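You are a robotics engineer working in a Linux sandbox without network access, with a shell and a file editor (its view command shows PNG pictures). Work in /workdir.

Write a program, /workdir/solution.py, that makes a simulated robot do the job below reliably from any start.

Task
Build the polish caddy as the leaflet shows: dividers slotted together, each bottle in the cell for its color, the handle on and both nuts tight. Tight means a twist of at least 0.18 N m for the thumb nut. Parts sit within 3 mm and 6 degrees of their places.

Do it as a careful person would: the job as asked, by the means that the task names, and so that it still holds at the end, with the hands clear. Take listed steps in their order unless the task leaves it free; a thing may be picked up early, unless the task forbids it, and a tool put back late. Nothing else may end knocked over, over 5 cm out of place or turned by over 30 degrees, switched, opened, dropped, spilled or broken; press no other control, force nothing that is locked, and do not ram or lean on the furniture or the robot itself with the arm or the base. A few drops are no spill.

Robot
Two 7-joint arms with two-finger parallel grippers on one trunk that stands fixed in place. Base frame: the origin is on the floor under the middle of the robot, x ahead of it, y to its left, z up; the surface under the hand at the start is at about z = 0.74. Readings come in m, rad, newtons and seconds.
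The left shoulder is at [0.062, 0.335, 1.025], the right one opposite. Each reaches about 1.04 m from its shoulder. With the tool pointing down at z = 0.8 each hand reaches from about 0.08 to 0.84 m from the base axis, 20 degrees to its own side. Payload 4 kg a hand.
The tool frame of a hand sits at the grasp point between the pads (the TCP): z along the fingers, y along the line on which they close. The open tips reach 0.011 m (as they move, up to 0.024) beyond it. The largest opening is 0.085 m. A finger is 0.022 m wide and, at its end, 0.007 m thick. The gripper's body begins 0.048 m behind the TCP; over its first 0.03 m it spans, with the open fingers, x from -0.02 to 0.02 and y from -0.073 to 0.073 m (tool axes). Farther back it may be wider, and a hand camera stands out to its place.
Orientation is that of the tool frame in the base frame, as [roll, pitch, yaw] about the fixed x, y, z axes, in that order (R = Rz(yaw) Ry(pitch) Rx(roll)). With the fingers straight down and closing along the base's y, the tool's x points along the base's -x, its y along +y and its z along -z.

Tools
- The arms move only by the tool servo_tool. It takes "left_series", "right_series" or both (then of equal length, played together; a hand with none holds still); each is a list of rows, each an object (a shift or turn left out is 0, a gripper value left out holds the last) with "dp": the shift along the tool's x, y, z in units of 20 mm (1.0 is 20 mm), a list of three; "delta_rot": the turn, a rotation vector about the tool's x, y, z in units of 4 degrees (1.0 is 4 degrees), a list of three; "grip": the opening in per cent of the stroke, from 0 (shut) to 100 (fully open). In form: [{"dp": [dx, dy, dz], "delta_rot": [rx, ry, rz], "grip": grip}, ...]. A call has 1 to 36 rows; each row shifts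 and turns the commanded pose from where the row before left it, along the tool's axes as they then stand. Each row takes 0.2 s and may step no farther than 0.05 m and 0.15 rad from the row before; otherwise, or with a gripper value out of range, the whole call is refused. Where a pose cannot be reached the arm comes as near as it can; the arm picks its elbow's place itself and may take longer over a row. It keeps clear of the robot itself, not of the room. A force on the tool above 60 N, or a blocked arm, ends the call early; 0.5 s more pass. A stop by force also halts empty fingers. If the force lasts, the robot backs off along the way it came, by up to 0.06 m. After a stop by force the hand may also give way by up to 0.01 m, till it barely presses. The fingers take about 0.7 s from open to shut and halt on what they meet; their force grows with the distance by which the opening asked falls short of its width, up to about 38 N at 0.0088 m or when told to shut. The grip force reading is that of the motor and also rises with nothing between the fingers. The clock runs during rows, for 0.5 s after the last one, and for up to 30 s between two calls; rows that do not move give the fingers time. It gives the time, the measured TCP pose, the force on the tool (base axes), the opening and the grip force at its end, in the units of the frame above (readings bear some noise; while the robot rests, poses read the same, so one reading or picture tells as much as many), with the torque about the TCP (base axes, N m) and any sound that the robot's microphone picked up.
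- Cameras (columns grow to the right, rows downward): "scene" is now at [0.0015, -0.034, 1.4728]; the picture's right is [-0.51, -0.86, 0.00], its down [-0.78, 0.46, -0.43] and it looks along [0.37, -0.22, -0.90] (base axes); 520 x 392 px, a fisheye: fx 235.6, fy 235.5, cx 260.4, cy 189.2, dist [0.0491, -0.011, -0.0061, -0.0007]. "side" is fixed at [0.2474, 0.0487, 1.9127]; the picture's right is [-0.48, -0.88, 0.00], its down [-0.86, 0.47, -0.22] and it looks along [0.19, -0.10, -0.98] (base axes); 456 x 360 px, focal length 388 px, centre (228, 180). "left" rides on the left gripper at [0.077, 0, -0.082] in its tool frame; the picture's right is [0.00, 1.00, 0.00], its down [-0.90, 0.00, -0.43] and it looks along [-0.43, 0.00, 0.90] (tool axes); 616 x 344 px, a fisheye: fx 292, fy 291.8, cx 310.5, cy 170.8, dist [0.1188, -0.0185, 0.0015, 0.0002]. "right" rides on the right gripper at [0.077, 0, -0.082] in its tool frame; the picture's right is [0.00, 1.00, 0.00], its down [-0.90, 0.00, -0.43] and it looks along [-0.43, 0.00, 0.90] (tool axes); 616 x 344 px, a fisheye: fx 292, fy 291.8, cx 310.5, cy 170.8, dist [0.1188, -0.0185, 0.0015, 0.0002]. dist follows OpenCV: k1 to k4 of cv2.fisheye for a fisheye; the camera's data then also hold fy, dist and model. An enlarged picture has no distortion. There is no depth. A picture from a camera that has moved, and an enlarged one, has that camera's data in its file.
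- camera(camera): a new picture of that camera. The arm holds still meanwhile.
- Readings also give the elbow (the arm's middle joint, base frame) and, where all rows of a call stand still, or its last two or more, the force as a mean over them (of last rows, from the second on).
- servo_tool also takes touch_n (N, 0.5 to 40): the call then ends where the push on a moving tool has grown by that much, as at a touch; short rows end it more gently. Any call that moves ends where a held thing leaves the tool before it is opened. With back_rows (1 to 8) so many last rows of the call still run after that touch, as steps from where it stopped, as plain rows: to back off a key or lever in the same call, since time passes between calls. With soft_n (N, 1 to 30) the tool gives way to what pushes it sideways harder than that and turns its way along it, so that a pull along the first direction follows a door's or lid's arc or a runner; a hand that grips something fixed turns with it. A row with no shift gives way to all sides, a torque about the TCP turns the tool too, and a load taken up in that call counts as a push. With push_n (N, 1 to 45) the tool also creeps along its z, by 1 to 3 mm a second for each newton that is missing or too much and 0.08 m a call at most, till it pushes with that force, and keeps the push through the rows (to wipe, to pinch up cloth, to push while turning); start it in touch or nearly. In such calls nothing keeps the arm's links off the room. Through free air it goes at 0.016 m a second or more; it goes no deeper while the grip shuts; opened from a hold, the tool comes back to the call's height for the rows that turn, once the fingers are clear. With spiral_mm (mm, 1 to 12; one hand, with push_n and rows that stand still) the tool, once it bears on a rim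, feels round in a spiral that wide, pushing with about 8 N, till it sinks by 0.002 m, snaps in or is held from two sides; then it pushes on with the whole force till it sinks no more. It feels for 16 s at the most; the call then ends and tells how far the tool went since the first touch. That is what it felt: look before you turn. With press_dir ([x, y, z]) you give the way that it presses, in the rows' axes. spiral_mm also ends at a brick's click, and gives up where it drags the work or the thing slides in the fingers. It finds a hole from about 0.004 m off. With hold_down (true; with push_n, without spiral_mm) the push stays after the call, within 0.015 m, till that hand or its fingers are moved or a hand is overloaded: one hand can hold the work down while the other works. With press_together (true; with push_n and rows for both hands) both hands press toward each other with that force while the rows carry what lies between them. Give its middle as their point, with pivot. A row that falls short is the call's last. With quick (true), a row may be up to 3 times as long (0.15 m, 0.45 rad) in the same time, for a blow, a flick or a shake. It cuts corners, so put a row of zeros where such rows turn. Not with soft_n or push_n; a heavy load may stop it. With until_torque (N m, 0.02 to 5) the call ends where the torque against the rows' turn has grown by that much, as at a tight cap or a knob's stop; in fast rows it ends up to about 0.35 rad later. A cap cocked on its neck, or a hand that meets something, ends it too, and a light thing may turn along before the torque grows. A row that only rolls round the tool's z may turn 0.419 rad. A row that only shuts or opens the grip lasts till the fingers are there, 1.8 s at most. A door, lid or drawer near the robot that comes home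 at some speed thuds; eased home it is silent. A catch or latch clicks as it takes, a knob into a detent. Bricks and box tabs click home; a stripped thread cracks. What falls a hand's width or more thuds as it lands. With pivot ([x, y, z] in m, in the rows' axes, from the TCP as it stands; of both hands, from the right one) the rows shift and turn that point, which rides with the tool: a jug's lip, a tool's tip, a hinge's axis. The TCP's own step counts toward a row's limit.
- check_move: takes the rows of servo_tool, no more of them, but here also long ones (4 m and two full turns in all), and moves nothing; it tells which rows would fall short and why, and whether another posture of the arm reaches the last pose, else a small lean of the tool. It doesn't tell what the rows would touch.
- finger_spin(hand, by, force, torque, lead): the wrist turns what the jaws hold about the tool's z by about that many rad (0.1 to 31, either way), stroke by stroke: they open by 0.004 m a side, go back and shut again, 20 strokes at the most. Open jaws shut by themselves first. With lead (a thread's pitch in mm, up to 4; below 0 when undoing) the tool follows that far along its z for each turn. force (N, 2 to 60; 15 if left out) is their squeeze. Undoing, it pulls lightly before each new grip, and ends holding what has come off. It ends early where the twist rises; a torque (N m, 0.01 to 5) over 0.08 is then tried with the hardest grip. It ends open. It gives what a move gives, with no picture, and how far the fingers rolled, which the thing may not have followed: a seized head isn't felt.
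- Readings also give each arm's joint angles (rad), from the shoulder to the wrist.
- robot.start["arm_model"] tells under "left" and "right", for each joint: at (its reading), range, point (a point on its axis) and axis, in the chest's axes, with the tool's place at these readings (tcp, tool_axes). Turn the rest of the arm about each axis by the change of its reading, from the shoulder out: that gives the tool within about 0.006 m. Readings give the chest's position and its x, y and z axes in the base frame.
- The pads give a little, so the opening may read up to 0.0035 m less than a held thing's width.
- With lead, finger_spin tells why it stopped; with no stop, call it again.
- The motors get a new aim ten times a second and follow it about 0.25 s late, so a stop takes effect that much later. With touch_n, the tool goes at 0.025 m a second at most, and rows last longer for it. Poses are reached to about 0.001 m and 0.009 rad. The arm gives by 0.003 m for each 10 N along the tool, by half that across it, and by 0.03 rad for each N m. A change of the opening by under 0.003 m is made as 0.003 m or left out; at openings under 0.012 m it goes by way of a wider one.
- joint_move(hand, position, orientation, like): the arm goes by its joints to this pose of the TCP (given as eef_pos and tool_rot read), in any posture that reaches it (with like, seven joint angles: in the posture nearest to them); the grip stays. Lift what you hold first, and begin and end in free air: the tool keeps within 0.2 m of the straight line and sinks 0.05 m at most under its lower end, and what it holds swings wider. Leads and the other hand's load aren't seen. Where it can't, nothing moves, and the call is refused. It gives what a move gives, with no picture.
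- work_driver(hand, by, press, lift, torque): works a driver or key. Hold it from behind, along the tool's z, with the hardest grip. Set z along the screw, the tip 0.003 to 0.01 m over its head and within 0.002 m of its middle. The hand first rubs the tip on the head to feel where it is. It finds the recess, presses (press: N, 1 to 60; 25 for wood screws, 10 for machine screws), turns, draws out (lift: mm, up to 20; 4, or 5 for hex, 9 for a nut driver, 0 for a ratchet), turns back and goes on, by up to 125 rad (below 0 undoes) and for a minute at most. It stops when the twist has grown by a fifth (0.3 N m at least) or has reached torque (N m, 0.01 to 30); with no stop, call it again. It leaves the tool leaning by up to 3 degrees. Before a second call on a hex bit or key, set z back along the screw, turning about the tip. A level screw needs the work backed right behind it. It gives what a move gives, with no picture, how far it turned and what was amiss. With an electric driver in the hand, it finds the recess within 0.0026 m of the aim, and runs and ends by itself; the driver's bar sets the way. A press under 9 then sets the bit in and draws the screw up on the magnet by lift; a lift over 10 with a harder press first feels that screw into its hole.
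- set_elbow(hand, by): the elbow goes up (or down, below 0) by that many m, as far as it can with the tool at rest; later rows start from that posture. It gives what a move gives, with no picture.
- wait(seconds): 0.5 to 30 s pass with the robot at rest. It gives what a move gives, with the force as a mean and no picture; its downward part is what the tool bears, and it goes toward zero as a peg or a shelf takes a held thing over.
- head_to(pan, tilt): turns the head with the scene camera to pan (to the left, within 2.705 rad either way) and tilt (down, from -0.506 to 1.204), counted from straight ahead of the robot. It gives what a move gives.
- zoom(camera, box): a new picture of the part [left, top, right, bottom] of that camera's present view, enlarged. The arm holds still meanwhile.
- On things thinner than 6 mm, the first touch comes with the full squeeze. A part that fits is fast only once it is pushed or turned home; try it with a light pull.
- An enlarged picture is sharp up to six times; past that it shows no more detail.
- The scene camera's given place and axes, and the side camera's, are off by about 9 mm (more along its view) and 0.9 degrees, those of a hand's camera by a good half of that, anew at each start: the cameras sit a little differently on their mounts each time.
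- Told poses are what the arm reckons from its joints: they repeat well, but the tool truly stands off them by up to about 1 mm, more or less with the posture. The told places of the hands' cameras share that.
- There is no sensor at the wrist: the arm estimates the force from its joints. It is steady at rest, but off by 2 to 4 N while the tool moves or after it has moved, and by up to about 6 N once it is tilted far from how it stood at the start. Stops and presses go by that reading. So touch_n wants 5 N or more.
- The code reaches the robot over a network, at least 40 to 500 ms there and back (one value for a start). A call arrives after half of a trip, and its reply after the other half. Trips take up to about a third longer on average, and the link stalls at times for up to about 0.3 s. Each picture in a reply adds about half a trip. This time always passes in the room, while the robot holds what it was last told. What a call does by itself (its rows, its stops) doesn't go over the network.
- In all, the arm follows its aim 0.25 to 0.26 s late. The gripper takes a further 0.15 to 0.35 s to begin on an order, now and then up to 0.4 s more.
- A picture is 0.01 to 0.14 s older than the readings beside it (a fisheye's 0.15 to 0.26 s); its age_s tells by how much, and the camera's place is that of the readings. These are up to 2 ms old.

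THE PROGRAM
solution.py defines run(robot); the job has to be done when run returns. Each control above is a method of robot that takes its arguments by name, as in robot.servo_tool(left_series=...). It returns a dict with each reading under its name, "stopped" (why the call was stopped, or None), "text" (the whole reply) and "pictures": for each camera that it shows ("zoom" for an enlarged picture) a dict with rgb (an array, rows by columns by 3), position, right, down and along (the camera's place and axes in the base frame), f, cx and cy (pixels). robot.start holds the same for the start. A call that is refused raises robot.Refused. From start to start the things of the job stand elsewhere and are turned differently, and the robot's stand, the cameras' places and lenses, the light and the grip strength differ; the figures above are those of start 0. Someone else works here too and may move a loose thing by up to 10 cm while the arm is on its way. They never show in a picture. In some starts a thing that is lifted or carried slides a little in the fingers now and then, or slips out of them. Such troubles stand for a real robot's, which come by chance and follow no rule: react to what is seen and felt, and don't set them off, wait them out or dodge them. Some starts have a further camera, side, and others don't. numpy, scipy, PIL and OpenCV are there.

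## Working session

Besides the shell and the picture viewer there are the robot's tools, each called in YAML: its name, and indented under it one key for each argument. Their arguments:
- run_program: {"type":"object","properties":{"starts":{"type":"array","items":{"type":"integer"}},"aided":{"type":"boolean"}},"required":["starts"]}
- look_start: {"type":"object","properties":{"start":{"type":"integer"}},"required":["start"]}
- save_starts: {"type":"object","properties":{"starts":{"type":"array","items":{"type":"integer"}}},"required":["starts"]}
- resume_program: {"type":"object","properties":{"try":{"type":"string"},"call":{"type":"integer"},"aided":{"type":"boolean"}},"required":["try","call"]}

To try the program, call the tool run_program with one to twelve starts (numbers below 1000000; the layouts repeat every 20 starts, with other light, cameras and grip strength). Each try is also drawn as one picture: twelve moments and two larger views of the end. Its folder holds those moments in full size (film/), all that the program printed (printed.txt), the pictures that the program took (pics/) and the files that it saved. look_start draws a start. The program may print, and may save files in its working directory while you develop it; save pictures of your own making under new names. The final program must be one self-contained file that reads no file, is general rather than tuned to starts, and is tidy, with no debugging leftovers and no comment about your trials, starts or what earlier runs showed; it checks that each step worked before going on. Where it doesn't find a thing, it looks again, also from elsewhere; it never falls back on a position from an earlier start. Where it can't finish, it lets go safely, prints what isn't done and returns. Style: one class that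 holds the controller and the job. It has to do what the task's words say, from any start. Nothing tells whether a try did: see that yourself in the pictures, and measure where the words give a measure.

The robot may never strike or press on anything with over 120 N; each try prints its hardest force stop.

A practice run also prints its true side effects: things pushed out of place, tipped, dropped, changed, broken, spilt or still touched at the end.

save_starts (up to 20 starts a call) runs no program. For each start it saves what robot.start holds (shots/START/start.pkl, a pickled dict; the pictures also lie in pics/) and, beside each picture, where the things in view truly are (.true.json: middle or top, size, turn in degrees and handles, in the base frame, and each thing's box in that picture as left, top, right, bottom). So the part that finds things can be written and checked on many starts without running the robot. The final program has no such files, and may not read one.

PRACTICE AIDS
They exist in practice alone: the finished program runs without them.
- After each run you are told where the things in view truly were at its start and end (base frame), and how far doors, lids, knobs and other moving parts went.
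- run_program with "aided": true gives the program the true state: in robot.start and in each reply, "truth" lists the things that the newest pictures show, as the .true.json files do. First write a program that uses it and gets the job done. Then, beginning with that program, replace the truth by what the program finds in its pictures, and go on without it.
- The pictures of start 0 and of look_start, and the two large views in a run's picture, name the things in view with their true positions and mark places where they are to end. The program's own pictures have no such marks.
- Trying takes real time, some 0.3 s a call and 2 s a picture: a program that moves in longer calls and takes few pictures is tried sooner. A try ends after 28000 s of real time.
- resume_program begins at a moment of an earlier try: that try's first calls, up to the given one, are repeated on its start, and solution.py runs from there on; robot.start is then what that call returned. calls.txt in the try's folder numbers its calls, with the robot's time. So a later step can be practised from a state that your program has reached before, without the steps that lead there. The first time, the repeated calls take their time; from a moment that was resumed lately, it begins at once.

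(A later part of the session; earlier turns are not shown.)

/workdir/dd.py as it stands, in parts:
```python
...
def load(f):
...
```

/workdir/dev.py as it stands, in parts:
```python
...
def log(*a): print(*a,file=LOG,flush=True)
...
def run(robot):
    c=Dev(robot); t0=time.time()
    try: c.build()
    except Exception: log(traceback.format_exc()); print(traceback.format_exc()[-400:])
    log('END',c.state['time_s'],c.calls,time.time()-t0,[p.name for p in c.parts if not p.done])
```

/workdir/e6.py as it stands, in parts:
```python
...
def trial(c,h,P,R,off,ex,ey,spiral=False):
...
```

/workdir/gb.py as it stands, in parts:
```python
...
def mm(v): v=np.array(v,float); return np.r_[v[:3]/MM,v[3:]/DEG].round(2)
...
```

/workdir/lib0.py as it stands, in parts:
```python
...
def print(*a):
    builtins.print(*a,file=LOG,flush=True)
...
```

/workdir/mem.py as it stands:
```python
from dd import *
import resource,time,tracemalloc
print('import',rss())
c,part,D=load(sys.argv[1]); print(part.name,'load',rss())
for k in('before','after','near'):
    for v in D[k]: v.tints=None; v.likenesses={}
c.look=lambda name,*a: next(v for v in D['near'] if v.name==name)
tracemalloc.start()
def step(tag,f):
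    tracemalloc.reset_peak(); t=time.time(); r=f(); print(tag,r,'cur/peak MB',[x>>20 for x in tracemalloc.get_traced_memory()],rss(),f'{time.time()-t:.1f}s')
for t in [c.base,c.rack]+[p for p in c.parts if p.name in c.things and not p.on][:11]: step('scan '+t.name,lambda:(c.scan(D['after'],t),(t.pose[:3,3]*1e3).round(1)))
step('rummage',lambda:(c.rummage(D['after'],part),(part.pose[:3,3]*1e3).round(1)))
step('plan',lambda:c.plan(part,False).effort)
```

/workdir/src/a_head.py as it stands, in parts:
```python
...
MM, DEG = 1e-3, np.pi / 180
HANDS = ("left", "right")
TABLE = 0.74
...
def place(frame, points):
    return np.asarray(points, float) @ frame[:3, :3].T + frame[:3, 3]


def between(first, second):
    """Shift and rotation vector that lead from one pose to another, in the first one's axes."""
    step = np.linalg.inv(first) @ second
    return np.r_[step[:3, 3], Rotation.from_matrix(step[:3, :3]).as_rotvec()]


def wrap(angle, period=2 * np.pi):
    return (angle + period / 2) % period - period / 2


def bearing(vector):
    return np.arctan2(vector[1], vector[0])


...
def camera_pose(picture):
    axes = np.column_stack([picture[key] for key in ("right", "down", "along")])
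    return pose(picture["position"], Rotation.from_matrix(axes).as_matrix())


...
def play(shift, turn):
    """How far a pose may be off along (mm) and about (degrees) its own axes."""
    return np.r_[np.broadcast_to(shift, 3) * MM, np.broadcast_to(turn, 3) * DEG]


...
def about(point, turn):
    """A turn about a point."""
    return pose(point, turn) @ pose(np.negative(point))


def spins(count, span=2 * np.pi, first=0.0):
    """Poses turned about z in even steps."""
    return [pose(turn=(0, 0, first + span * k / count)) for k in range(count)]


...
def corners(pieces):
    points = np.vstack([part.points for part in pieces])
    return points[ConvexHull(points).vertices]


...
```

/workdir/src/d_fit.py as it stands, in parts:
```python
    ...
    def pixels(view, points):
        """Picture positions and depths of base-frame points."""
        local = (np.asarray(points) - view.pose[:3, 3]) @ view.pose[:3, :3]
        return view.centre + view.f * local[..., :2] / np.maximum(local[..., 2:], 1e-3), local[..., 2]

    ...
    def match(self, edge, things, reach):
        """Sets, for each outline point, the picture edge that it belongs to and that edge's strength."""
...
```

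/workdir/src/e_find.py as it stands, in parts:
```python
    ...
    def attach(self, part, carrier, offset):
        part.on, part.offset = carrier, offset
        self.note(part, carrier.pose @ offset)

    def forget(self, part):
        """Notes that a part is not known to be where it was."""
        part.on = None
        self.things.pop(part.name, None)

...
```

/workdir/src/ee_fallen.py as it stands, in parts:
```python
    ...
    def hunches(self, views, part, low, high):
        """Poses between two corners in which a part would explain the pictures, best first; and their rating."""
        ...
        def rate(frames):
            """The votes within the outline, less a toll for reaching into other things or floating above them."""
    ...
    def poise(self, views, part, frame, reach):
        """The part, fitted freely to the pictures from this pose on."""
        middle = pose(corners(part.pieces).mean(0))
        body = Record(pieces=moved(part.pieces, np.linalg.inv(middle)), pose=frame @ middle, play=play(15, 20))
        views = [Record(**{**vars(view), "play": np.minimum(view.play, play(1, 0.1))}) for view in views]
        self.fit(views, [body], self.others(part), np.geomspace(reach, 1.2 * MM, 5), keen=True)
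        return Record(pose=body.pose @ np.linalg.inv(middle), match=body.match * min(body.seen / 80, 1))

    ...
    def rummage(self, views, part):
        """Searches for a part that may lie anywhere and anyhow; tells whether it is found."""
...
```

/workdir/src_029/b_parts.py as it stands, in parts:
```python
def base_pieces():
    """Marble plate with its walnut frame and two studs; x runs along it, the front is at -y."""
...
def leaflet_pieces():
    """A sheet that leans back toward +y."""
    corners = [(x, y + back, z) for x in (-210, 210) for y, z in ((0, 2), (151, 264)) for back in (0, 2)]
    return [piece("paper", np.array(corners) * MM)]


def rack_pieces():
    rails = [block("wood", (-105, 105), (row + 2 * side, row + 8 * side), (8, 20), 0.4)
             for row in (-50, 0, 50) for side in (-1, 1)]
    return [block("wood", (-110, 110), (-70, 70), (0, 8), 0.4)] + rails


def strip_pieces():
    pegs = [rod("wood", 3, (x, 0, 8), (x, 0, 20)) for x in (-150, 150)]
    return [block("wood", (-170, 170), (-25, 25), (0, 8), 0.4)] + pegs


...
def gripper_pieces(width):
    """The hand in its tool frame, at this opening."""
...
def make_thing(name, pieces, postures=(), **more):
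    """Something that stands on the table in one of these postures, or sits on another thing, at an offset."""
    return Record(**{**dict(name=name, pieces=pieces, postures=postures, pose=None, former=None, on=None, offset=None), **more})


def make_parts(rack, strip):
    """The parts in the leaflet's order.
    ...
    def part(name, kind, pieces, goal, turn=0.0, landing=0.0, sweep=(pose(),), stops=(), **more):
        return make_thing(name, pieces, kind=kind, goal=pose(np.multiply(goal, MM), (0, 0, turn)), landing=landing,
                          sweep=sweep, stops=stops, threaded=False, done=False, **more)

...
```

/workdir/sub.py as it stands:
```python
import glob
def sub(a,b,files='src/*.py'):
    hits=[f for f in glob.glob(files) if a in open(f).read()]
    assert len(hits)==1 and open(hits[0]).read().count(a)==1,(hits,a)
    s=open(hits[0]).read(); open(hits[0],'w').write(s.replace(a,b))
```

View /tmp/a.png

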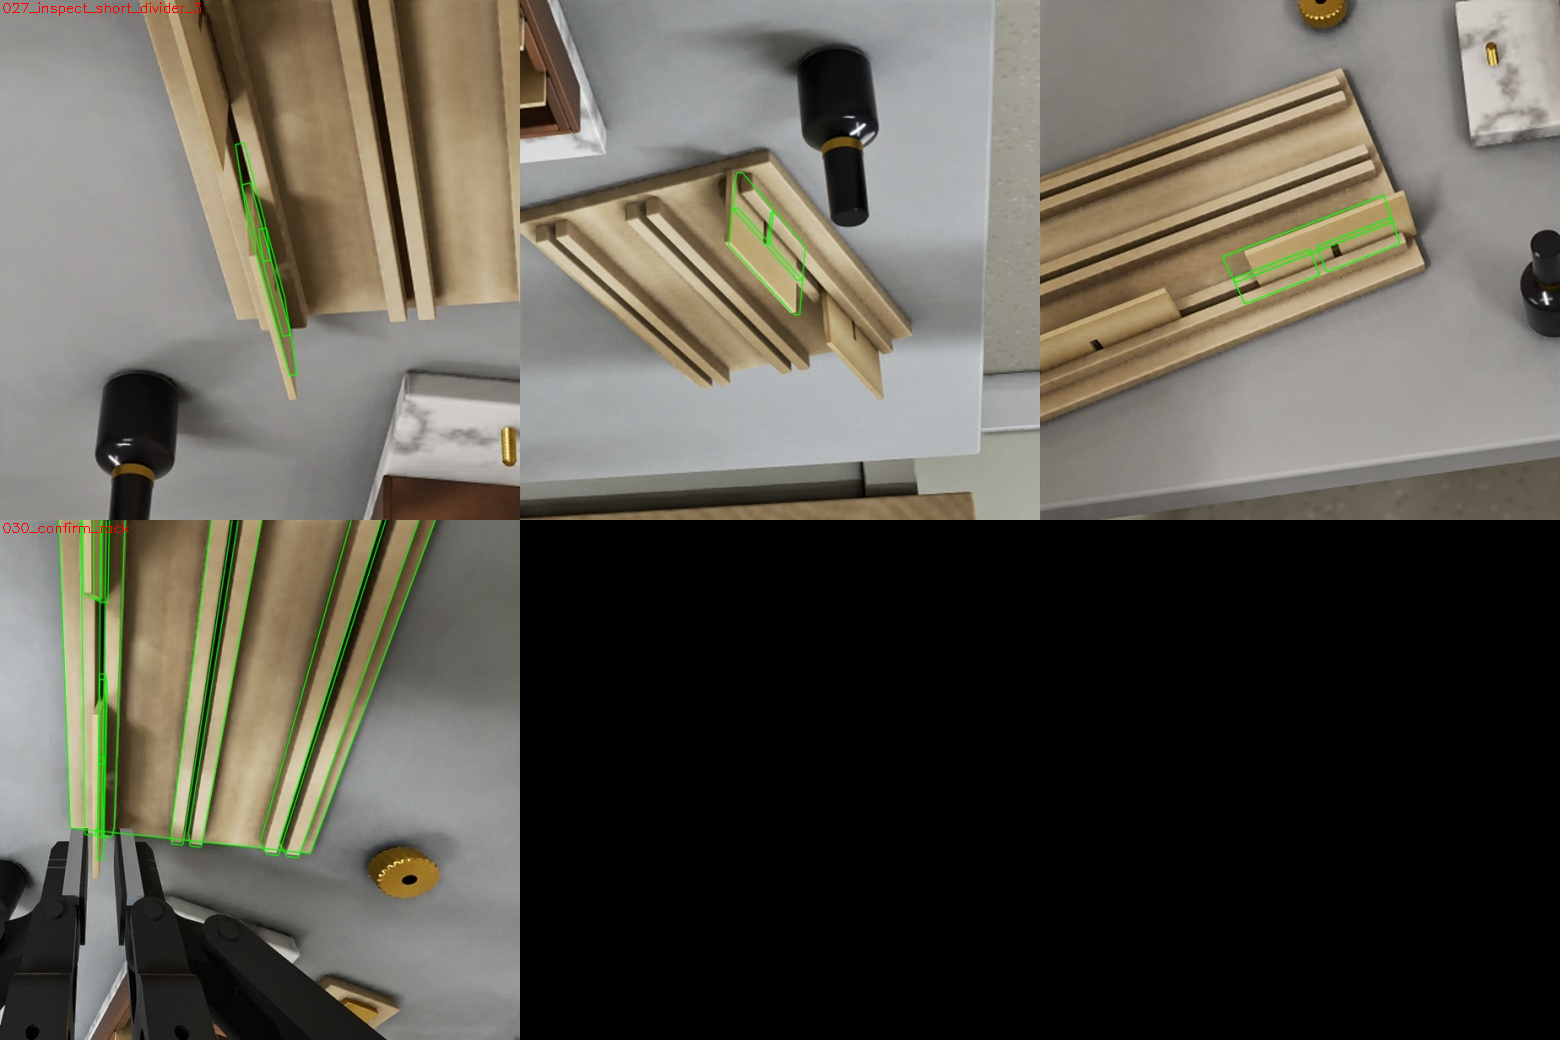

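```bash
cd /workdir; ls runs/029_start43/pics | wc -l; ls runs/029_start43/*.pkl | grep state; sed -n 225,242p runs/029_start43/calls.txt | tr '\n' ';'; python3 - <<'EOF'
import glob,json
fs=sorted(glob.glob('/workdir/runs/029_start43/pics/*_zoom.json'),key=lambda f:int(f.split('/')[-1].split('_')[0]))
Z=[l.split()[0] for l in open('/workdir/runs/029_start43/calls.txt') if 'zoom' in l]
print(len(fs),len(Z))
for f,z in zip(fs,Z):
    if 226<=int(z)<=241: print(z,f.split('/')[-1],json.load(open(f)))
EOF
```

```text
1322
runs/029_start43/state_45.pkl
runs/029_start43/state_591.pkl
runs/029_start43/state_615.pkl
runs/029_start43/state_671.pkl
225 436.6 s servo_tool;226 438.9 s servo_tool;227 440.6 s wait;228 441.1 s zoom;229 441.8 s zoom;230 442.6 s zoom;231 443.4 s zoom;232 444.3 s zoom;233 456.7 s zoom;234 457.6 s zoom;235 458.4 s zoom;236 463.7 s zoom;237 464.5 s zoom;238 465.3 s zoom;239 477.5 s zoom;240 478.3 s zoom;241 479.1 s zoom;242 488.8 s servo_tool;656 656
228 265_zoom.json {'position': [0.0198, -0.0115, 1.4818], 'right': [-0.1507, -0.9886, 0.0], 'down': [-0.8317, 0.1268, -0.5406], 'along': [0.5344, -0.0815, -0.8413], 'f': 530.9, 'cx': 522.9, 'cy': 262.1, 'age_s': 0.188}
229 266_zoom.json {'position': [0.0198, -0.0115, 1.4818], 'right': [-0.1507, -0.9886, 0.0], 'down': [-0.8317, 0.1268, -0.5406], 'along': [0.5344, -0.0815, -0.8413], 'f': 589.3, 'cx': 242.5, 'cy': 300.3, 'age_s': 0.171}
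230 267_zoom.json {'position': [0.0198, -0.0115, 1.4818], 'right': [-0.1507, -0.9886, 0.0], 'down': [-0.8317, 0.1268, -0.5406], 'along': [0.5344, -0.0815, -0.8413], 'f': 558.4, 'cx': -30.1, 'cy': 335.3, 'age_s': 0.175}
231 268_zoom.json {'position': [0.3807, 0.6046, 1.1517], 'right': [0.9835, 0.1807, -0.003], 'down': [0.0979, -0.5194, 0.8489], 'along': [0.1519, -0.8353, -0.5284], 'f': 419.6, 'cx': 238.3, 'cy': 305.2, 'age_s': 0.185}
232 269_zoom.json {'position': [0.3799, -0.6143, 1.1526], 'right': [-0.9797, 0.2005, -0.0022], 'down': [0.1141, 0.5669, 0.8159], 'along': [0.1647, 0.7991, -0.5783], 'f': 417.1, 'cx': 385.3, 'cy': 305.2, 'age_s': 0.211}
233 270_zoom.json {'position': [0.3807, 0.6046, 1.1517], 'right': [0.9835, 0.1807, -0.003], 'down': [0.0979, -0.5194, 0.8489], 'along': [0.1519, -0.8353, -0.5284], 'f': 1998.2, 'cx': 389.1, 'cy': 559.5, 'age_s': 0.181}
234 271_zoom.json {'position': [0.3799, -0.6143, 1.1526], 'right': [-0.9797, 0.2005, -0.0022], 'down': [0.1141, 0.5669, 0.8159], 'along': [0.1648, 0.799, -0.5783], 'f': 1981.0, 'cx': 93.6, 'cy': 46.7, 'age_s': 0.199}
235 272_zoom.json {'position': [0.0198, -0.0115, 1.4818], 'right': [-0.1507, -0.9886, 0.0], 'down': [-0.8317, 0.1268, -0.5406], 'along': [0.5344, -0.0815, -0.8413], 'f': 1549.4, 'cx': 614.5, 'cy': 163.0, 'age_s': 0.176}
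236 273_zoom.json {'position': [0.3807, 0.6046, 1.1517], 'right': [0.9835, 0.1808, -0.003], 'down': [0.098, -0.5194, 0.8489], 'along': [0.1519, -0.8353, -0.5285], 'f': 1975.3, 'cx': 423.9, 'cy': 655.5, 'age_s': 0.17}
237 275_zoom.json {'position': [0.3799, -0.6143, 1.1526], 'right': [-0.9797, 0.2005, -0.0022], 'down': [0.1141, 0.5669, 0.8159], 'along': [0.1648, 0.7991, -0.5783], 'f': 1964.1, 'cx': 45.0, 'cy': -22.1, 'age_s': 0.228}
238 276_zoom.json {'position': [0.0198, -0.0115, 1.4818], 'right': [-0.1507, -0.9886, 0.0], 'down': [-0.8317, 0.1268, -0.5406], 'along': [0.5344, -0.0815, -0.8413], 'f': 1499.1, 'cx': 701.4, 'cy': 130.0, 'age_s': 0.192}
239 277_zoom.json {'position': [0.3808, 0.6046, 1.1517], 'right': [0.9835, 0.1807, -0.003], 'down': [0.0979, -0.5194, 0.8489], 'along': [0.1519, -0.8353, -0.5284], 'f': 1986.7, 'cx': 459.2, 'cy': 573.2, 'age_s': 0.178}
240 278_zoom.json {'position': [0.3799, -0.6143, 1.1526], 'right': [-0.9797, 0.2005, -0.0022], 'down': [0.1141, 0.5669, 0.8159], 'along': [0.1647, 0.7991, -0.5783], 'f': 1969.7, 'cx': 38.1, 'cy': 26.2, 'age_s': 0.21}
241 279_zoom.json {'position': [0.0198, -0.0115, 1.4818], 'right': [-0.1507, -0.9886, 0.0], 'down': [-0.8317, 0.1268, -0.5406], 'along': [0.5344, -0.0815, -0.8413], 'f': 1539.5, 'cx': 627.1, 'cy': 128.6, 'age_s': 0.171}
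```

```bash
cd /workdir; grep -h -A0 "LOST" runs/029_start*/log.txt; cat > rp.py <<'EOF'
# replay of rummage events from a run's saved pictures
from gb import *
import json
from PIL import Image
class Replay(CaddyBuilder):
    def __init__(self,run,call):
        self.run=run; d=f'runs/{run}/'
        fs=sorted(glob.glob(d+'pics/*_zoom.json'),key=lambda f:int(f.split('/')[-1].split('_')[0]))
        Z=[int(l.split()[0]) for l in open(d+'calls.txt') if 'zoom' in l]; self.pics=dict(zip(Z,fs))
        st=sorted(glob.glob(d+'state_*.pkl'),key=lambda f:int(re.findall(r'\d+',f)[-1])); S=pickle.load(open(st[0],'rb'))
        self.base=make_thing("base", base_pieces(), spins(30,np.pi)); self.rack=make_thing("rack", rack_pieces(),spins(30,np.pi,-np.pi)); self.strip=make_thing("handle's stand", strip_pieces(),spins(45,np.pi)); self.leaflet=make_thing('leaflet',leaflet_pieces(),[])
        self.parts=make_parts(self.rack,self.strip); self.held={}; self.balked=[]; self.things={}
        self.shoulders,self.senses,self.mounts,self.lenses=S['shoulders'],S['senses'],S['mounts'],S['lenses']; self.bounds=S.get('bounds',np.array([[0,0,-1.]]))
        for t in [self.base,self.rack,self.strip,self.leaflet]+self.parts: t.pose=t.former=S['things'][t.name].pose; self.things[t.name]=t
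        self.nominal={h:pose((0.077,0,-0.082),Rotation.from_matrix(np.c_[[0,1,0],[-0.9,0,-0.43],[-0.43,0,0.9]]).as_matrix()) for h in HANDS}
    def view(self,call,name):
        j=json.load(open(self.pics[call])); told=camera_pose(j)
        return Record(name=name,rgb=np.array(Image.open(self.pics[call][:-4]+'png').convert('RGB')),f=j['f'],centre=np.array([j['cx'],j['cy']]),blur=max(1.0,j['f']/self.lenses[name]['f']/6),
            pose=told@self.mounts[name] if name=='scene' else told@np.linalg.inv(self.nominal[name])@self.mounts[name],told=told,play=play((3,3,7),0.3),weight=1,mount=None,tints=None,arms=[])
    def group(self,last,names):
        calls=[c for c in self.pics if c<=last][-len(names):]; V=[self.view(c,n) for c,n in zip(calls,names)]
        arms=[Record(pose=v.told@np.linalg.inv(self.nominal[v.name]),pieces=gripper_pieces(0.085)) for v in V if v.name!='scene']
        for v in V: v.arms=arms
        return V
    def upto(self,name):
        for p in self.parts:
            if p.name==name: self.forget(p); return p
            self.attach(p,self.base,p.goal)
OVER=['scene']*3+['left','right']; NEAR=['left','right','scene']
EOF
python3 - <<'EOF'
from rp import *
c=Replay('029_start43',0); part=c.upto('short divider 3'); c.before=c.group(211,OVER); views=c.group(241,NEAR)
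from PIL import Image
for h in HANDS: print(mm(between(c.nominal[h],np.linalg.inv(pose([0.3745,0.0333,1.0277]))@np.eye(4)))[:0])
former=part.former; hull=corners(part.pieces); middle=place(former,hull.mean(0)); frames,rate=c.hunches(views,part,middle-.053,middle+.053)
for x in (-24,-16,-8,0,8,16,24):
  for lean in (0,-8,8):
    t=time.time(); b=c.poise(views,part,former@pose((x*MM,0,0),(lean*DEG,0,0)),7*MM)
    print(x,lean,mm(between(former,b.pose)),'%.2f'%b.match,'%.2f'%rate(b.pose[None])[0],'%.1fs'%(time.time()-t))
EOF
```

```text
  #223 LOST short divider 3 (418.9,125.6,88.2,106.8)
--
  #654 LOST short divider 3 (602.1,351.3,233.2,63.6)
--
  #1165 LOST nut 2 (491.8,49.7,123.4,152.2)
--
  #881 LOST nut 1 (596.1,206.4,161.6,-95.9)
--
  #168 LOST short divider 2 (651.6,399.5,37.5,92.0)
--
  #520 LOST black bottle (449.6,-462.3,112.9,-17.0)
--
  #212 LOST short divider 3 (469.0,182.4,87.2,-41.8)
--
  #240 LOST short divider 3 (376.2,224.0,31.9,-20.7)
[]
[]
-24 0 [-29.4   -0.28  -2.62  -6.2   -0.07  -0.29] 0.59 -0.04 0.1s
-24 -8 [-24.47  -0.26  -3.76  -6.64   0.05  -0.2 ] 0.57 -0.07 0.1s
-24 8 [-23.31  -0.54   2.2   11.57   0.98  -0.76] 0.30 -0.02 0.1s
-16 0 [-17.79  -3.58  -2.24 -11.3    0.18  -0.13] 0.63 -0.12 0.1s
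-16 -8 [-15.22   0.25  -2.85  -5.35   0.01  -0.21] 0.56 -0.04 0.1s
-16 8 [-13.16  -0.77   8.29   8.3   -4.57   1.2 ] 0.44 -0.03 0.1s
-8 0 [ -7.42  -3.46  -2.54 -11.11   0.33   0.02] 0.62 -0.11 0.1s
-8 -8 [-3.72 -0.11 -3.33 -6.09 -0.23 -0.45] 0.65 -0.05 0.1s
-8 8 [-6.05 -0.86  7.97  8.32 -4.82  1.3 ] 0.43 -0.02 0.1s
0 0 [ 0.53 -2.36 -2.75 -9.41 -0.12 -0.36] 0.74 -0.08 0.1s
0 -8 [ 1.1  -2.36 -2.87 -9.5  -0.16 -0.39] 0.72 -0.09 0.1s
0 8 [ 3.98 -0.67  6.7   9.01 -6.79  2.73] 0.34 -0.02 0.1s
8 0 [11.85 -1.76  0.43 -5.15 -0.18 -0.47] 0.91 0.01 0.1s
8 -8 [12.98 -0.77 -0.97 -5.24 -2.57 -2.17] 0.78 0.01 0.1s
8 8 [10.85 -2.6   6.15  4.17  3.57  1.98] 0.51 -0.03 0.1s
16 0 [11.93 -1.78  0.43 -5.17 -0.18 -0.47] 0.92 0.00 0.1s
16 -8 [13.05 -0.79 -0.97 -5.25 -2.57 -2.17] 0.78 0.01 0.1s
16 8 [11.31 -1.31  2.44 -1.8   1.05  0.44] 0.66 0.02 0.1s
24 0 [17.36 -1.76 -1.18 -5.54 -0.04 -0.3 ] 0.65 -0.00 0.1s
24 -8 [21.76 -1.41 -1.36 -5.6  -2.31 -1.99] 0.59 0.00 0.1s
24 8 [21.89 -3.11  6.02  1.61  8.32  1.47] 0.35 -0.01 0.1s
```

```bash
cd /workdir; cat x6.py; ls runs | grep "^02[78]"; grep -v "lower\|gauge\|stopped in\|locate\|confirm\|  rest" runs/028_start4/log.txt | cut -c1-170 | head -50
```

```text
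class Dropper(Dev):
    todo={}
    def pick(self,part,plan):
        if not super().pick(part,plan): return False
        if part.name not in self.todo: return True
        mode=self.todo.pop(part.name); hand=plan.hand; rng=self.rng; hold=np.linalg.inv(self.held[hand].hold); mid=corners(part.pieces).mean(0)
        f=lifted(part.pose,rng.uniform(0.0,0.03))
        if mode=='table':
            maps=self.terrain(part,MARGINS); spots=[pose(np.array(s)+(0,0,0.04),part.pose[:3,:3]) for s in self.free_spots(part)]
            spots=[s for s in spots if self.effort(hand,s@hold,maps,0.03)<20] or [f]; f=spots[rng.integers(min(6,len(spots)))]
        if mode=='base': f=pose((*rng.uniform(-0.02,0.02,2),0.06))@self.base.pose@part.goal@(plan.put.turn if plan.put.stop is None else pose())
        self.travel(hand,lifted(f,0.02)@hold)
        if hand not in self.held: return False
        a=rng.uniform(0,2*np.pi); lean=np.array([np.cos(a),np.sin(a),0])*{'bottle':35,'nut':40,'divider':20,'handle':8}[part.kind]*DEG
        if part.kind=='divider': lean=part.pose[:3,0]*rng.choice([-1,1])*20*DEG
        self.move(hand,about(place(part.pose,mid),lean)@self.tool(hand))
        log('INJECT',part.name,mode,where(part.pose))
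        self.grip(hand,self.state[hand+'_width']+0.02); self.move(hand,lifted(self.tool(hand),0.04)); self.grip(hand,0)
        return False
    def screw(self,part,plan): return True
    def sits(self,hand,part): return super().sits(hand,part) or part.threaded
    def build(self):
        self.survey(); self.rng=rng=np.random.default_rng(int(self.base.pose[0,3]*1e6)); P=self.parts
        b1,b2=P[5+rng.integers(5)],P[10+rng.integers(5)]
        self.todo={P[1].name:'here',P[2].name:'base',P[3].name:'here',b1.name:'here',b2.name:'base',P[16].name:'here'}
        self.todo[P[0].name]=rng.choice(['here','table','base'])
        for part in (P[0],P[1],P[2],P[3],b1,b2,P[16]):
            try: self.install(part); log('DONE',part.name)
            except RuntimeError as e:
                log('GAVEUP',part.name,e); self.clear_away()
                if part is P[0] or self.held: break
def run(robot):
    c=Dropper(robot); t0=time.time()
    try: c.build()
    except Exception: log(traceback.format_exc()); print(traceback.format_exc()[-400:])
    log('END',c.state['time_s'],c.calls,time.time()-t0)
027_start0
027_start1
027_start2
027_start4
027_start5
027_start6
028_start10
028_start11
028_start13
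028_start4
028_start6
028_start7
028_start8
028_start9
calibrate True (583.7,-18.5,0.0,94.3) [-2.36 -1.87 -1.33  0.35 -0.22  0.22] [-6.22 -1.31 -0.61  0.22  0.03  0.29] [-1.56  2.6  -2.98  0.87 -0.01  0.78]
  lettering right -86 0.010
  lettering scene -86 0.014
SURVEY 77.1 (583.7,-18.5,0.0,94.3) (555.3,292.5,-0.0,-81.5)
PLAN #50 t77 long divider at (603.8,298.9,8.0,-81.5) left g4/9 w3 lean 0 effort 3.2 
  #60 pick True 0.0029
INJECT long divider base (586.7,-7.3,95.3,-85.5)
   TRUTH 64 long divider [0.57, -0.006, 0.769] -81.0 91
  #66 LOST long divider (586.4,-7.4,134.3,-85.6)
  [4] #78 inspect (549.0,-7.5,24.6,95.2) -> (588.5,-2.8,28.7,99.0) tilt 90 match 0.79 merit 1.41
  [5] #81 inspect (549.2,-60.7,32.9,-77.1) -> (588.4,-2.4,28.4,98.9) tilt 87 match 0.72 merit 1.34
  [6] #84 inspect (603.8,298.9,8.0,-81.5) -> (600.5,297.0,23.0,101.7) tilt 104 match 0.57 merit 0.67
  rummage long divider True (588.5,-2.8,28.7,99.0) tilt 90 on base 62s
PLAN #84 t143 long divider at (588.5,-2.8,28.7,99.0) NONE
  #84 DOUBT
  [8] #92 inspect (584.3,-2.9,38.6,99.7) -> (588.3,-2.5,28.5,99.0) tilt 87 match 0.75 merit 1.39
  [9] #95 inspect (551.4,-57.4,30.0,95.2) -> (589.0,-6.5,27.9,-81.5) tilt 90 match 0.66 merit 1.31
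  [10] #98 inspect (588.5,-2.8,28.7,99.0) -> (588.4,-2.8,28.6,99.0) tilt 89 match 0.78 merit 1.43
  rummage long divider True (588.4,-2.8,28.6,99.0) tilt 89 on base 47s
PLAN #98 t143 long divider at (588.4,-2.8,28.6,99.0) left g83/9 w38 lean 7 effort 48.1 handover (475.5,14.6,260.8,0.0) tilt 45 1s
  #108 pick True 0.038
  [14] #116 sees True 0.82/550 [-0.55 -0.42  0.51  1.4  -0.11  0.37]
  [15] #121 sees True 0.87/595 [ 0.67 -0.99 -0.17 -1.59  0.01 -0.04]
  #128 pick True 0.0029
PLAN #135 t253 long divider at (409.3,-457.3,359.6,-101.8) right g4/9 w3 lean 30 effort 1.6 
  #164 insert True height -0.6
   TRUTH 165 long divider [0.583, -0.019, 0.773] 94.0 0
  sits True
DONE long divider
  TRAVEL right True [-1.4   3.12  0.01  0.51 -0.04  0.04] [-36.  19.  17.  79. -28. 102. -50.]
PLAN #179 t305 short divider 1 at (563.9,234.6,8.0,-81.4) left g4/18 w3 lean 0 effort 5.0 
  #189 pick True 0.0029
INJECT short divider 1 here (567.8,235.1,73.4,-81.3)
   TRUTH 195 short divider [0.53, 0.249, 0.755] -82.0 70
  #196 LOST short divider 1 (567.6,234.7,114.3,-81.3)
  [24] #207 inspect (531.1,248.4,44.8,106.5) -> (521.8,235.8,21.7,-84.7) tilt 92 match 0.46 merit 0.62
  [25] #210 inspect (562.0,206.4,19.5,167.9) -> (505.5,251.0,22.6,-80.1) tilt 67 match 0.53 merit 0.68
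  [26] #213 inspect (563.9,234.6,8.0,-81.4) -> (525.1,224.3,12.0,98.8) tilt 78 match 0.40 merit 0.58
  rummage short divider 1 True (505.5,251.0,22.6,-80.1) tilt 67 on rack 43s
PLAN #213 t346 short divider 1 at (505.5,251.0,22.6,-80.1) left g98/18 w38 lean 24 effort 51.3 handover (444.0,14.6,260.8,0.0) tilt 45 1s
  #222 DOUBT
  #224 pick False 0.01
  [30] #236 inspect (573.9,278.0,26.8,112.6) -> (583.6,240.6,49.3,119.8) tilt 130 match 0.72 merit 0.71
  [31] #239 inspect (514.3,224.9,45.9,108.7) -> (580.2,235.0,54.0,-42.7) tilt 118 match 0.71 merit 0.71
  [32] #242 inspect (505.5,251.0,22.6,-80.1) -> (573.5,245.9,47.8,-31.2) tilt 114 match 0.58 merit 0.60
  rummage short divider 1 True (580.2,235.0,54.0,-42.7) tilt 118 on rack 59s
PLAN #242 t398 short divider 1 at (580.2,235.0,54.0,-42.7) left g85/18 w38 lean 32 effort 38.2 handover (437.7,10.4,261.3,-131.8) tilt 45 2s
  #251 DOUBT
  #253 pick False 0.01
  [36] #264 inspect (565.9,375.6,10.2,95.7) -> (553.6,357.8,27.5,-105.2) tilt 50 match 0.34 merit 0.32
```

```bash
cd /workdir; cat > rp1.py <<'EOF'
from rp import *
from multiprocessing import Pool
def num(s): return np.array(s.split(','),float)
def events(run):
    out=[]; done=[]; truth=None; first={}; ins=[]; seen=set()
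    for l in open(f'runs/{run}/log.txt'):
        if l.startswith('GAVEUP'): break
        if m:=re.match(r'PLAN #(\d+) t\d+ (.*?) at',l):
            if m[2] not in first: first[m[2]]=int(m[1]); truth=None
            cur=m[2]
        if l.startswith('  sits True'): done.append(cur)
        if m:=re.match(r'\s+TRUTH \d+ (\w+) divider \[(.*?)\] (\S+) (\S+)',l):
            if m[1]==cur.split()[0]: truth=(num(m[2]),float(m[3]),float(m[4]))
        if m:=re.match(r'\s+\[\d+\] #(\d+) inspect \((.*?)\) ->',l): ins.append((int(m[1]),num(m[2])))
        if m:=re.match(r'  rummage (.*?) (True|False)',l):
            if 'divider' in m[1] and truth is not None and m[1] in first and (m[1],tuple(truth[0])) not in seen:
                seen.add((m[1],tuple(truth[0]))); out.append(Record(run=run,name=m[1],done=list(done),truth=truth,before=first[m[1]],ins=ins))
            ins=[]
    return out
def setup(e):
    c=Replay(e.run,0)
    for p in c.parts:
        if p.name in e.done: c.attach(p,c.base,p.goal)
    part=next(p for p in c.parts if p.name==e.name); c.forget(part); c.before=c.group(e.before,OVER)
    c.near=[c.group(call,NEAR) for call,_ in e.ins]; c.over=c.group(e.ins[0][0]-3,OVER)
    def look(name,middle,margin):
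        def off(V): return sum(np.abs(c.pixels(v,middle)[0]/len(v.rgb)-.5).max() for v in V)
        return next(v for v in min(c.near,key=off) if v.name==name)
    c.look=look; return c,part
def judge(e,part,f):
    return np.linalg.norm(place(f,(0,0,0.019))-e.truth[0])/MM, np.degrees(np.arccos(np.clip(f[2,2],-1,1)))-e.truth[2], wrap(bearing(f[:3,0])/DEG-e.truth[1],180)
def one(e):
    c,part=setup(e); t=time.time(); seen=[]; ins=c.inspect; c.inspect=lambda *a: (seen.append(ins(*a)),seen[-1])[1]
    ok=c.rummage(c.over,part); b=max(seen,key=lambda b:b.merit); err=judge(e,part,b.pose)
    print(f'{e.run[1:3]}.{e.run[9:]} #{e.ins[0][0]} {e.name[:5]} tilt {e.truth[2]:.0f} z{(e.truth[0][2]-TABLE)*1e3:.0f} {ok} err {err[0]:.0f} {err[1]:.0f} {err[2]:.0f}',' '.join(f'{b.match:.2f}/{b.merit:.2f}' for b in seen),f'{time.time()-t:.0f}s',flush=True)
    return ok and err[0]<4.5
ALL=[e for r in sorted(glob.glob('runs/02[789]_start*')) for e in events(os.path.basename(r))]
if __name__=='__main__':
    with Pool(2) as p: R=p.map(one,[ALL[int(i)] for i in sys.argv[1:]] or ALL,1)
    print(sum(R),len(R),[i for i,r in enumerate(R) if not r])
EOF
export OMP_NUM_THREADS=1 OPENBLAS_NUM_THREADS=1; python3 -c "
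from rp1 import *
print(len(ALL))"; timeout 570 python3 rp1.py > /tmp/rp_0.txt 2>&1; cat /tmp/rp_0.txt
```

```text
54
27.0 #134 short tilt 90 z1 True err 1 1 -0 0.88/1.64 0.89/1.66 0.54/0.58 21s
27.0 #249 short tilt 71 z15 True err 2 -3 3 0.71/0.91 0.76/0.97 0.68/0.89 22s
27.1 #129 short tilt 1 z19 True err 1 -0 0 0.72/0.98 0.27/0.36 0.64/0.41 22s
27.1 #218 short tilt 30 z64 True err 1 0 1 0.82/1.18 0.46/0.48 0.78/0.59 23s
27.2 #163 short tilt 90 z1 True err 1 0 0 0.90/1.54 0.89/1.51 0.37/0.57 20s
27.2 #75 long  tilt 7 z45 True err 7 -0 0 0.60/0.91 0.69/1.00 0.54/0.66 25s
27.2 #271 short tilt 108 z28 True err 3 0 -0 0.86/1.41 0.56/0.72 0.56/0.70 22s
27.4 #73 long  tilt 0 z27 True err 2 1 -1 0.75/0.77 0.48/0.50 0.80/0.80 24s
27.4 #101 long  tilt 0 z27 True err 2 7 0 0.45/0.57 0.75/0.78 0.61/0.69 24s
27.4 #184 short tilt 90 z1 True err 2 0 -0 0.88/1.56 0.88/1.56 0.20/0.32 21s
27.4 #213 short tilt 90 z1 True err 2 4 0 0.87/1.60 0.87/1.60 0.60/0.51 21s
27.4 #351 short tilt 112 z19 True err 20 -4 -2 0.54/0.61 0.36/0.44 0.44/0.50 22s
27.5 #130 short tilt 90 z2 True err 1 -1 -0 0.86/1.57 0.41/0.65 0.47/0.65 22s
27.5 #165 short tilt 90 z1 True err 2 -1 -0 0.83/1.56 0.55/0.57 0.00/0.00 20s
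27.6 #155 short tilt 90 z-739 True err 843 -33 -2 0.54/0.61 0.09/0.07 0.53/0.45 21s
28.10 #77 long  tilt 90 z1 True err 1 -0 0 0.90/1.47 0.90/1.51 0.89/1.48 24s
28.10 #117 long  tilt 90 z1 True err 0 -0 0 0.89/1.51 0.89/1.51 0.70/0.87 24s
28.10 #233 short tilt 108 z16 True err 1 1 0 0.83/1.03 0.85/1.05 0.81/0.97 22s
28.10 #313 short tilt 90 z1 True err 1 -0 0 0.83/1.53 0.83/1.53 0.46/0.58 20s
28.10 #257 short tilt 108 z15 True err 1 -0 0 0.91/1.27 0.28/0.43 0.57/0.42 21s
28.10 #570 short tilt 106 z14 True err 1 -1 -0 0.88/1.25 0.88/1.20 0.89/1.21 21s
28.10 #428 short tilt 27 z61 True err 1 1 0 0.88/1.27 0.31/0.48 0.57/0.56 22s
28.11 #78 long  tilt 90 z1 True err 1 -3 -0 0.87/1.19 0.40/0.65 0.46/0.46 22s
28.11 #194 short tilt 90 z19 False err 23 -6 6 0.30/0.49 0.38/0.57 0.28/0.47 22s
28.13 #78 long  tilt 90 z19 False err 6 -4 -4 0.40/0.62 0.36/0.59 0.27/0.49 23s
28.4 #78 long  tilt 91 z29 True err 1 -1 0 0.74/1.38 0.71/1.31 0.58/0.71 25s
28.4 #207 short tilt 70 z15 True err 18 -10 -0 0.50/0.69 0.40/0.55 0.46/0.63 22s
28.6 #78 long  tilt 90 z28 True err 2 2 -0 0.78/1.43 0.79/1.41 0.76/0.85 24s
28.6 #107 long  tilt 90 z28 True err 1 0 -0 0.78/1.32 0.84/1.34 0.60/0.60 24s
28.7 #78 long  tilt 90 z39 True err 1 2 -1 0.77/1.45 0.77/1.43 0.81/0.75 25s
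28.7 #210 short tilt 64 z17 False err 7 3 -0 0.46/0.69 0.41/0.67 0.68/0.65 23s
28.7 #234 short tilt 71 z15 True err 2 0 -0 0.58/0.75 0.77/1.02 0.36/0.52 24s
28.7 #350 short tilt 90 z24 False err 344 3 -86 0.50/0.61 0.25/0.46 0.26/0.47 22s
28.7 #412 short tilt 90 z25 True err 2 0 -1 0.35/0.41 0.76/1.04 0.39/0.44 21s
28.7 #438 short tilt 90 z1 True err 1 1 -0 0.89/1.33 0.30/0.33 0.19/0.23 19s
28.7 #554 short tilt 70 z16 True err 7 40 5 0.50/0.60 0.32/0.48 0.79/0.59 21s
28.7 #578 short tilt 78 z17 True err 75 8 1 0.47/0.65 0.48/0.66 0.52/0.70 21s
28.8 #78 long  tilt 76 z15 True err 1 -0 -0 0.85/1.26 0.85/1.21 0.86/1.26 24s
28.8 #194 short tilt 71 z15 True err 9 18 1 0.45/0.65 0.57/0.77 0.48/0.68 22s
28.8 #218 short tilt 71 z15 True err 2 1 -0 0.77/0.97 0.28/0.43 0.51/0.47 21s
28.8 #333 short tilt 87 z44 True err 1 -0 -0 0.84/1.31 0.84/1.31 0.60/0.51 22s
28.8 #444 short tilt 107 z7 True err 1 -1 -0 0.79/1.42 0.78/1.41 0.90/1.54 21s
28.9 #79 long  tilt 90 z1 True err 2 -0 0 0.87/1.49 0.88/1.49 0.60/0.74 21s
28.9 #247 short tilt 69 z16 True err 9 -20 -1 0.48/0.65 0.44/0.55 0.52/0.68 20s
28.9 #271 short tilt 71 z15 True err 1 0 -0 0.77/1.25 0.53/0.60 0.62/0.84 19s
28.9 #295 short tilt 73 z12 True err 2 0 -0 0.77/1.26 0.35/0.39 0.69/0.56 18s
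28.9 #412 short tilt 76 z32 True err 1 0 0 0.88/1.28 0.29/0.54 0.78/0.59 20s
29.40 #653 short tilt 0 z19 True err 1 0 0 0.86/1.56 0.63/0.78 0.55/0.51 20s
29.40 #1032 short tilt 0 z19 True err 1 1 -0 0.90/1.60 0.63/0.80 0.45/0.58 19s
29.43 #235 short tilt 5 z27 True err 12 4 -0 0.30/0.35 0.29/0.35 0.74/0.66 21s
```

```bash
cd /workdir; cat > /tmp/p.py <<'EOF'
from sub import sub
sub('''        hull = corners(part.pieces)
        middle, size = place(guess, hull.mean(0)), np.ptp(hull, axis=0).max() / 2 + 0.01
        views = [self.look(name, middle, size + 0.03) for name in self.mounts]
        frames, rate = self.hunches(views, part, middle - size, middle + size)
        starts = [guess @ pose(turn=(lean * DEG, 0, 0)) for lean in (0, -10, 10)]
        starts += [frame @ about(hull.mean(0), (flip, 0, 0)) for frame in frames[[0, 3, 10, 30]] for flip in (0, np.pi)]
        bodies = [self.poise(views, part, frame, 7 * MM) for frame in starts]
        for body, rating in zip(bodies, rate(np.array([body.pose for body in bodies]))):
            body.merit = body.match + rating
        return max(bodies, key=lambda body: body.merit)
''','''        def trial(frame):
            body = self.poise(views, part, frame, 7 * MM)
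            return Record(**vars(body), merit=body.match + rate(body.pose[None])[0])

        hull, chance = corners(part.pieces), np.random.default_rng(0)
        middle, size = place(guess, hull.mean(0)), np.ptp(hull, axis=0).max() / 2 + 0.01
        views = [self.look(name, middle, size + 0.03) for name in self.mounts]
        frames, rate = self.hunches(views, part, middle - size, middle + size)
        flip = about(hull.mean(0), (np.pi, 0, 0))
        bodies = [trial(frame @ turn) for frame in (guess, *frames[[0, 3, 10, 30]]) for turn in (pose(), flip)]
        for count in np.repeat((10, 4, 2, 1), 20):  # hops from ever fewer of the best fits
            bodies.sort(key=lambda body: -body.merit)
            k, (shift, turn) = chance.integers(count), np.split(chance.normal(0, play((10, 4, 8), (20, 3, 3))), 2)
            hop = trial(bodies[k].pose @ pose(shift) @ about(hull.mean(0), turn) @ (flip if chance.random() < 0.25 else pose()))
            bodies[k] = max(bodies[k], hop, key=lambda body: body.merit)
        return max(bodies, key=lambda body: body.merit)
''')
EOF
python3 /tmp/p.py; export OMP_NUM_THREADS=1 OPENBLAS_NUM_THREADS=1; timeout 570 python3 rp1.py 1 5 7 8 11 23 24 26 30 32 35 36 38 43 49 2>&1 | tee /tmp/rp_1.txt
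```

```text
27.2 #163 short tilt 90 z1 True err 1 0 0 0.93/1.56 0.89/1.52 0.61/0.78 45s
27.0 #249 short tilt 71 z15 True err 1 -0 1 0.94/1.12 0.95/1.15 0.89/1.09 47s
27.4 #73 long  tilt 0 z27 True err 2 3 -0 0.97/0.95 0.51/0.57 0.90/0.96 55s
27.4 #101 long  tilt 0 z27 True err 2 0 0 0.71/0.61 0.95/0.93 0.82/0.80 56s
27.4 #351 short tilt 112 z19 True err 2 -45 -0 0.66/0.74 0.81/0.88 0.62/0.64 47s
28.11 #194 short tilt 90 z19 True err 2 4 -1 0.45/0.58 0.80/0.92 0.86/0.98 48s
28.4 #207 short tilt 70 z15 True err 4 -0 0 0.69/0.78 0.83/0.96 0.69/0.79 49s
28.13 #78 long  tilt 90 z19 True err 3 -4 -0 0.72/0.90 0.82/0.98 0.70/0.87 57s
28.7 #210 short tilt 64 z17 True err 1 -0 -0 0.80/0.96 0.91/1.12 0.84/1.01 48s
28.7 #350 short tilt 90 z24 True err 327 53 -85 0.59/0.75 0.25/0.46 0.77/0.75 46s
28.7 #554 short tilt 70 z16 True err 2 40 0 0.80/0.87 0.79/0.92 0.79/0.88 46s
28.7 #578 short tilt 78 z17 True err 2 -6 -0 0.86/1.03 0.56/0.77 0.58/0.75 45s
28.9 #247 short tilt 69 z16 True err 2 42 -1 0.70/0.85 0.54/0.67 0.74/0.89 48s
28.8 #194 short tilt 71 z15 True err 3 5 -0 0.87/1.06 0.83/1.02 0.85/1.04 51s
29.43 #235 short tilt 5 z27 True err 1 0 -1 0.71/0.50 0.75/0.74 0.92/0.92 50s
14 15 [9]
```

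```bash
cd /workdir; export OMP_NUM_THREADS=1 OPENBLAS_NUM_THREADS=1; (python3 rp1.py 0 2 3 4 6 9 10 12 13 15 17 19 20 21 22 25 27 29 31 33 34 37 40 41 44 45 46 47 > /tmp/rp_2.txt 2>&1 &) ; grep -v "lower\|gauge\|stopped in\|locate\|confirm\|  rest" runs/028_start7/log.txt | grep -B6 -A12 "#350 inspect" | cut -c1-170; grep -n "#350 inspect\|#353 inspect\|#412 inspect\|#415 inspect" runs/028_start7/log.txt | cut -c1-30
```

```text
PLAN #322 t596 short divider 2 at (454.0,433.0,8.0,-92.1) left g13/18 w3 lean 0 effort 4.6 
  #332 pick True 0.0027
INJECT short divider 2 base (460.6,53.1,93.7,-7.4)
   TRUTH 336 short divider [0.413, 0.074, 0.769] 174.0 90
   TRUTH 337 short divider [0.4, 0.075, 0.764] 173.0 90
  #338 LOST short divider 2 (459.7,53.0,133.8,-7.4)
  [43] #350 inspect (460.1,411.3,24.3,88.1) -> (462.4,409.8,19.9,87.9) tilt 91 match 0.58 merit 0.72
  [44] #353 inspect (444.5,65.7,18.5,88.0) -> (398.1,56.3,24.7,-7.6) tilt 90 match 0.77 merit 0.99
  [45] #356 inspect (454.0,433.0,8.0,-92.1) -> (449.9,389.3,15.2,169.2) tilt 67 match 0.27 merit 0.47
  rummage short divider 2 True (398.1,56.3,24.7,-7.6) tilt 90 on None 39s
PLAN #356 t643 short divider 2 at (398.1,56.3,24.7,-7.6) right g99/18 w38 lean 32 effort 37.1 handover (456.0,-14.6,260.8,0.0) tilt 45 4s
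  #366 DOUBT
  #368 pick False 0.0099
  [49] #380 inspect (395.9,52.5,39.7,171.0) -> (400.6,58.8,24.9,-7.6) tilt 90 match 0.75 merit 1.03
  [50] #383 inspect (442.9,31.6,62.8,-18.7) -> (400.4,59.2,25.1,-7.6) tilt 90 match 0.73 merit 0.94
  [51] #386 inspect (398.1,56.3,24.7,-7.6) -> (400.6,58.9,24.9,-7.6) tilt 90 match 0.75 merit 1.00
  rummage short divider 2 True (400.6,58.8,24.9,-7.6) tilt 90 on None 40s
PLAN #386 t710 short divider 2 at (400.6,58.8,24.9,-7.6) left g98/18 w38 lean 33 effort 38.1 handover (444.0,14.6,260.8,0.0) tilt 45 4s
   TRUTH 397 short divider [0.405, 0.079, 0.765] 173.0 90
142:  [43] #350 inspect (460.1
143:  [44] #353 inspect (444.5
162:  [55] #412 inspect (401.9
163:  [56] #415 inspect (461.3
```

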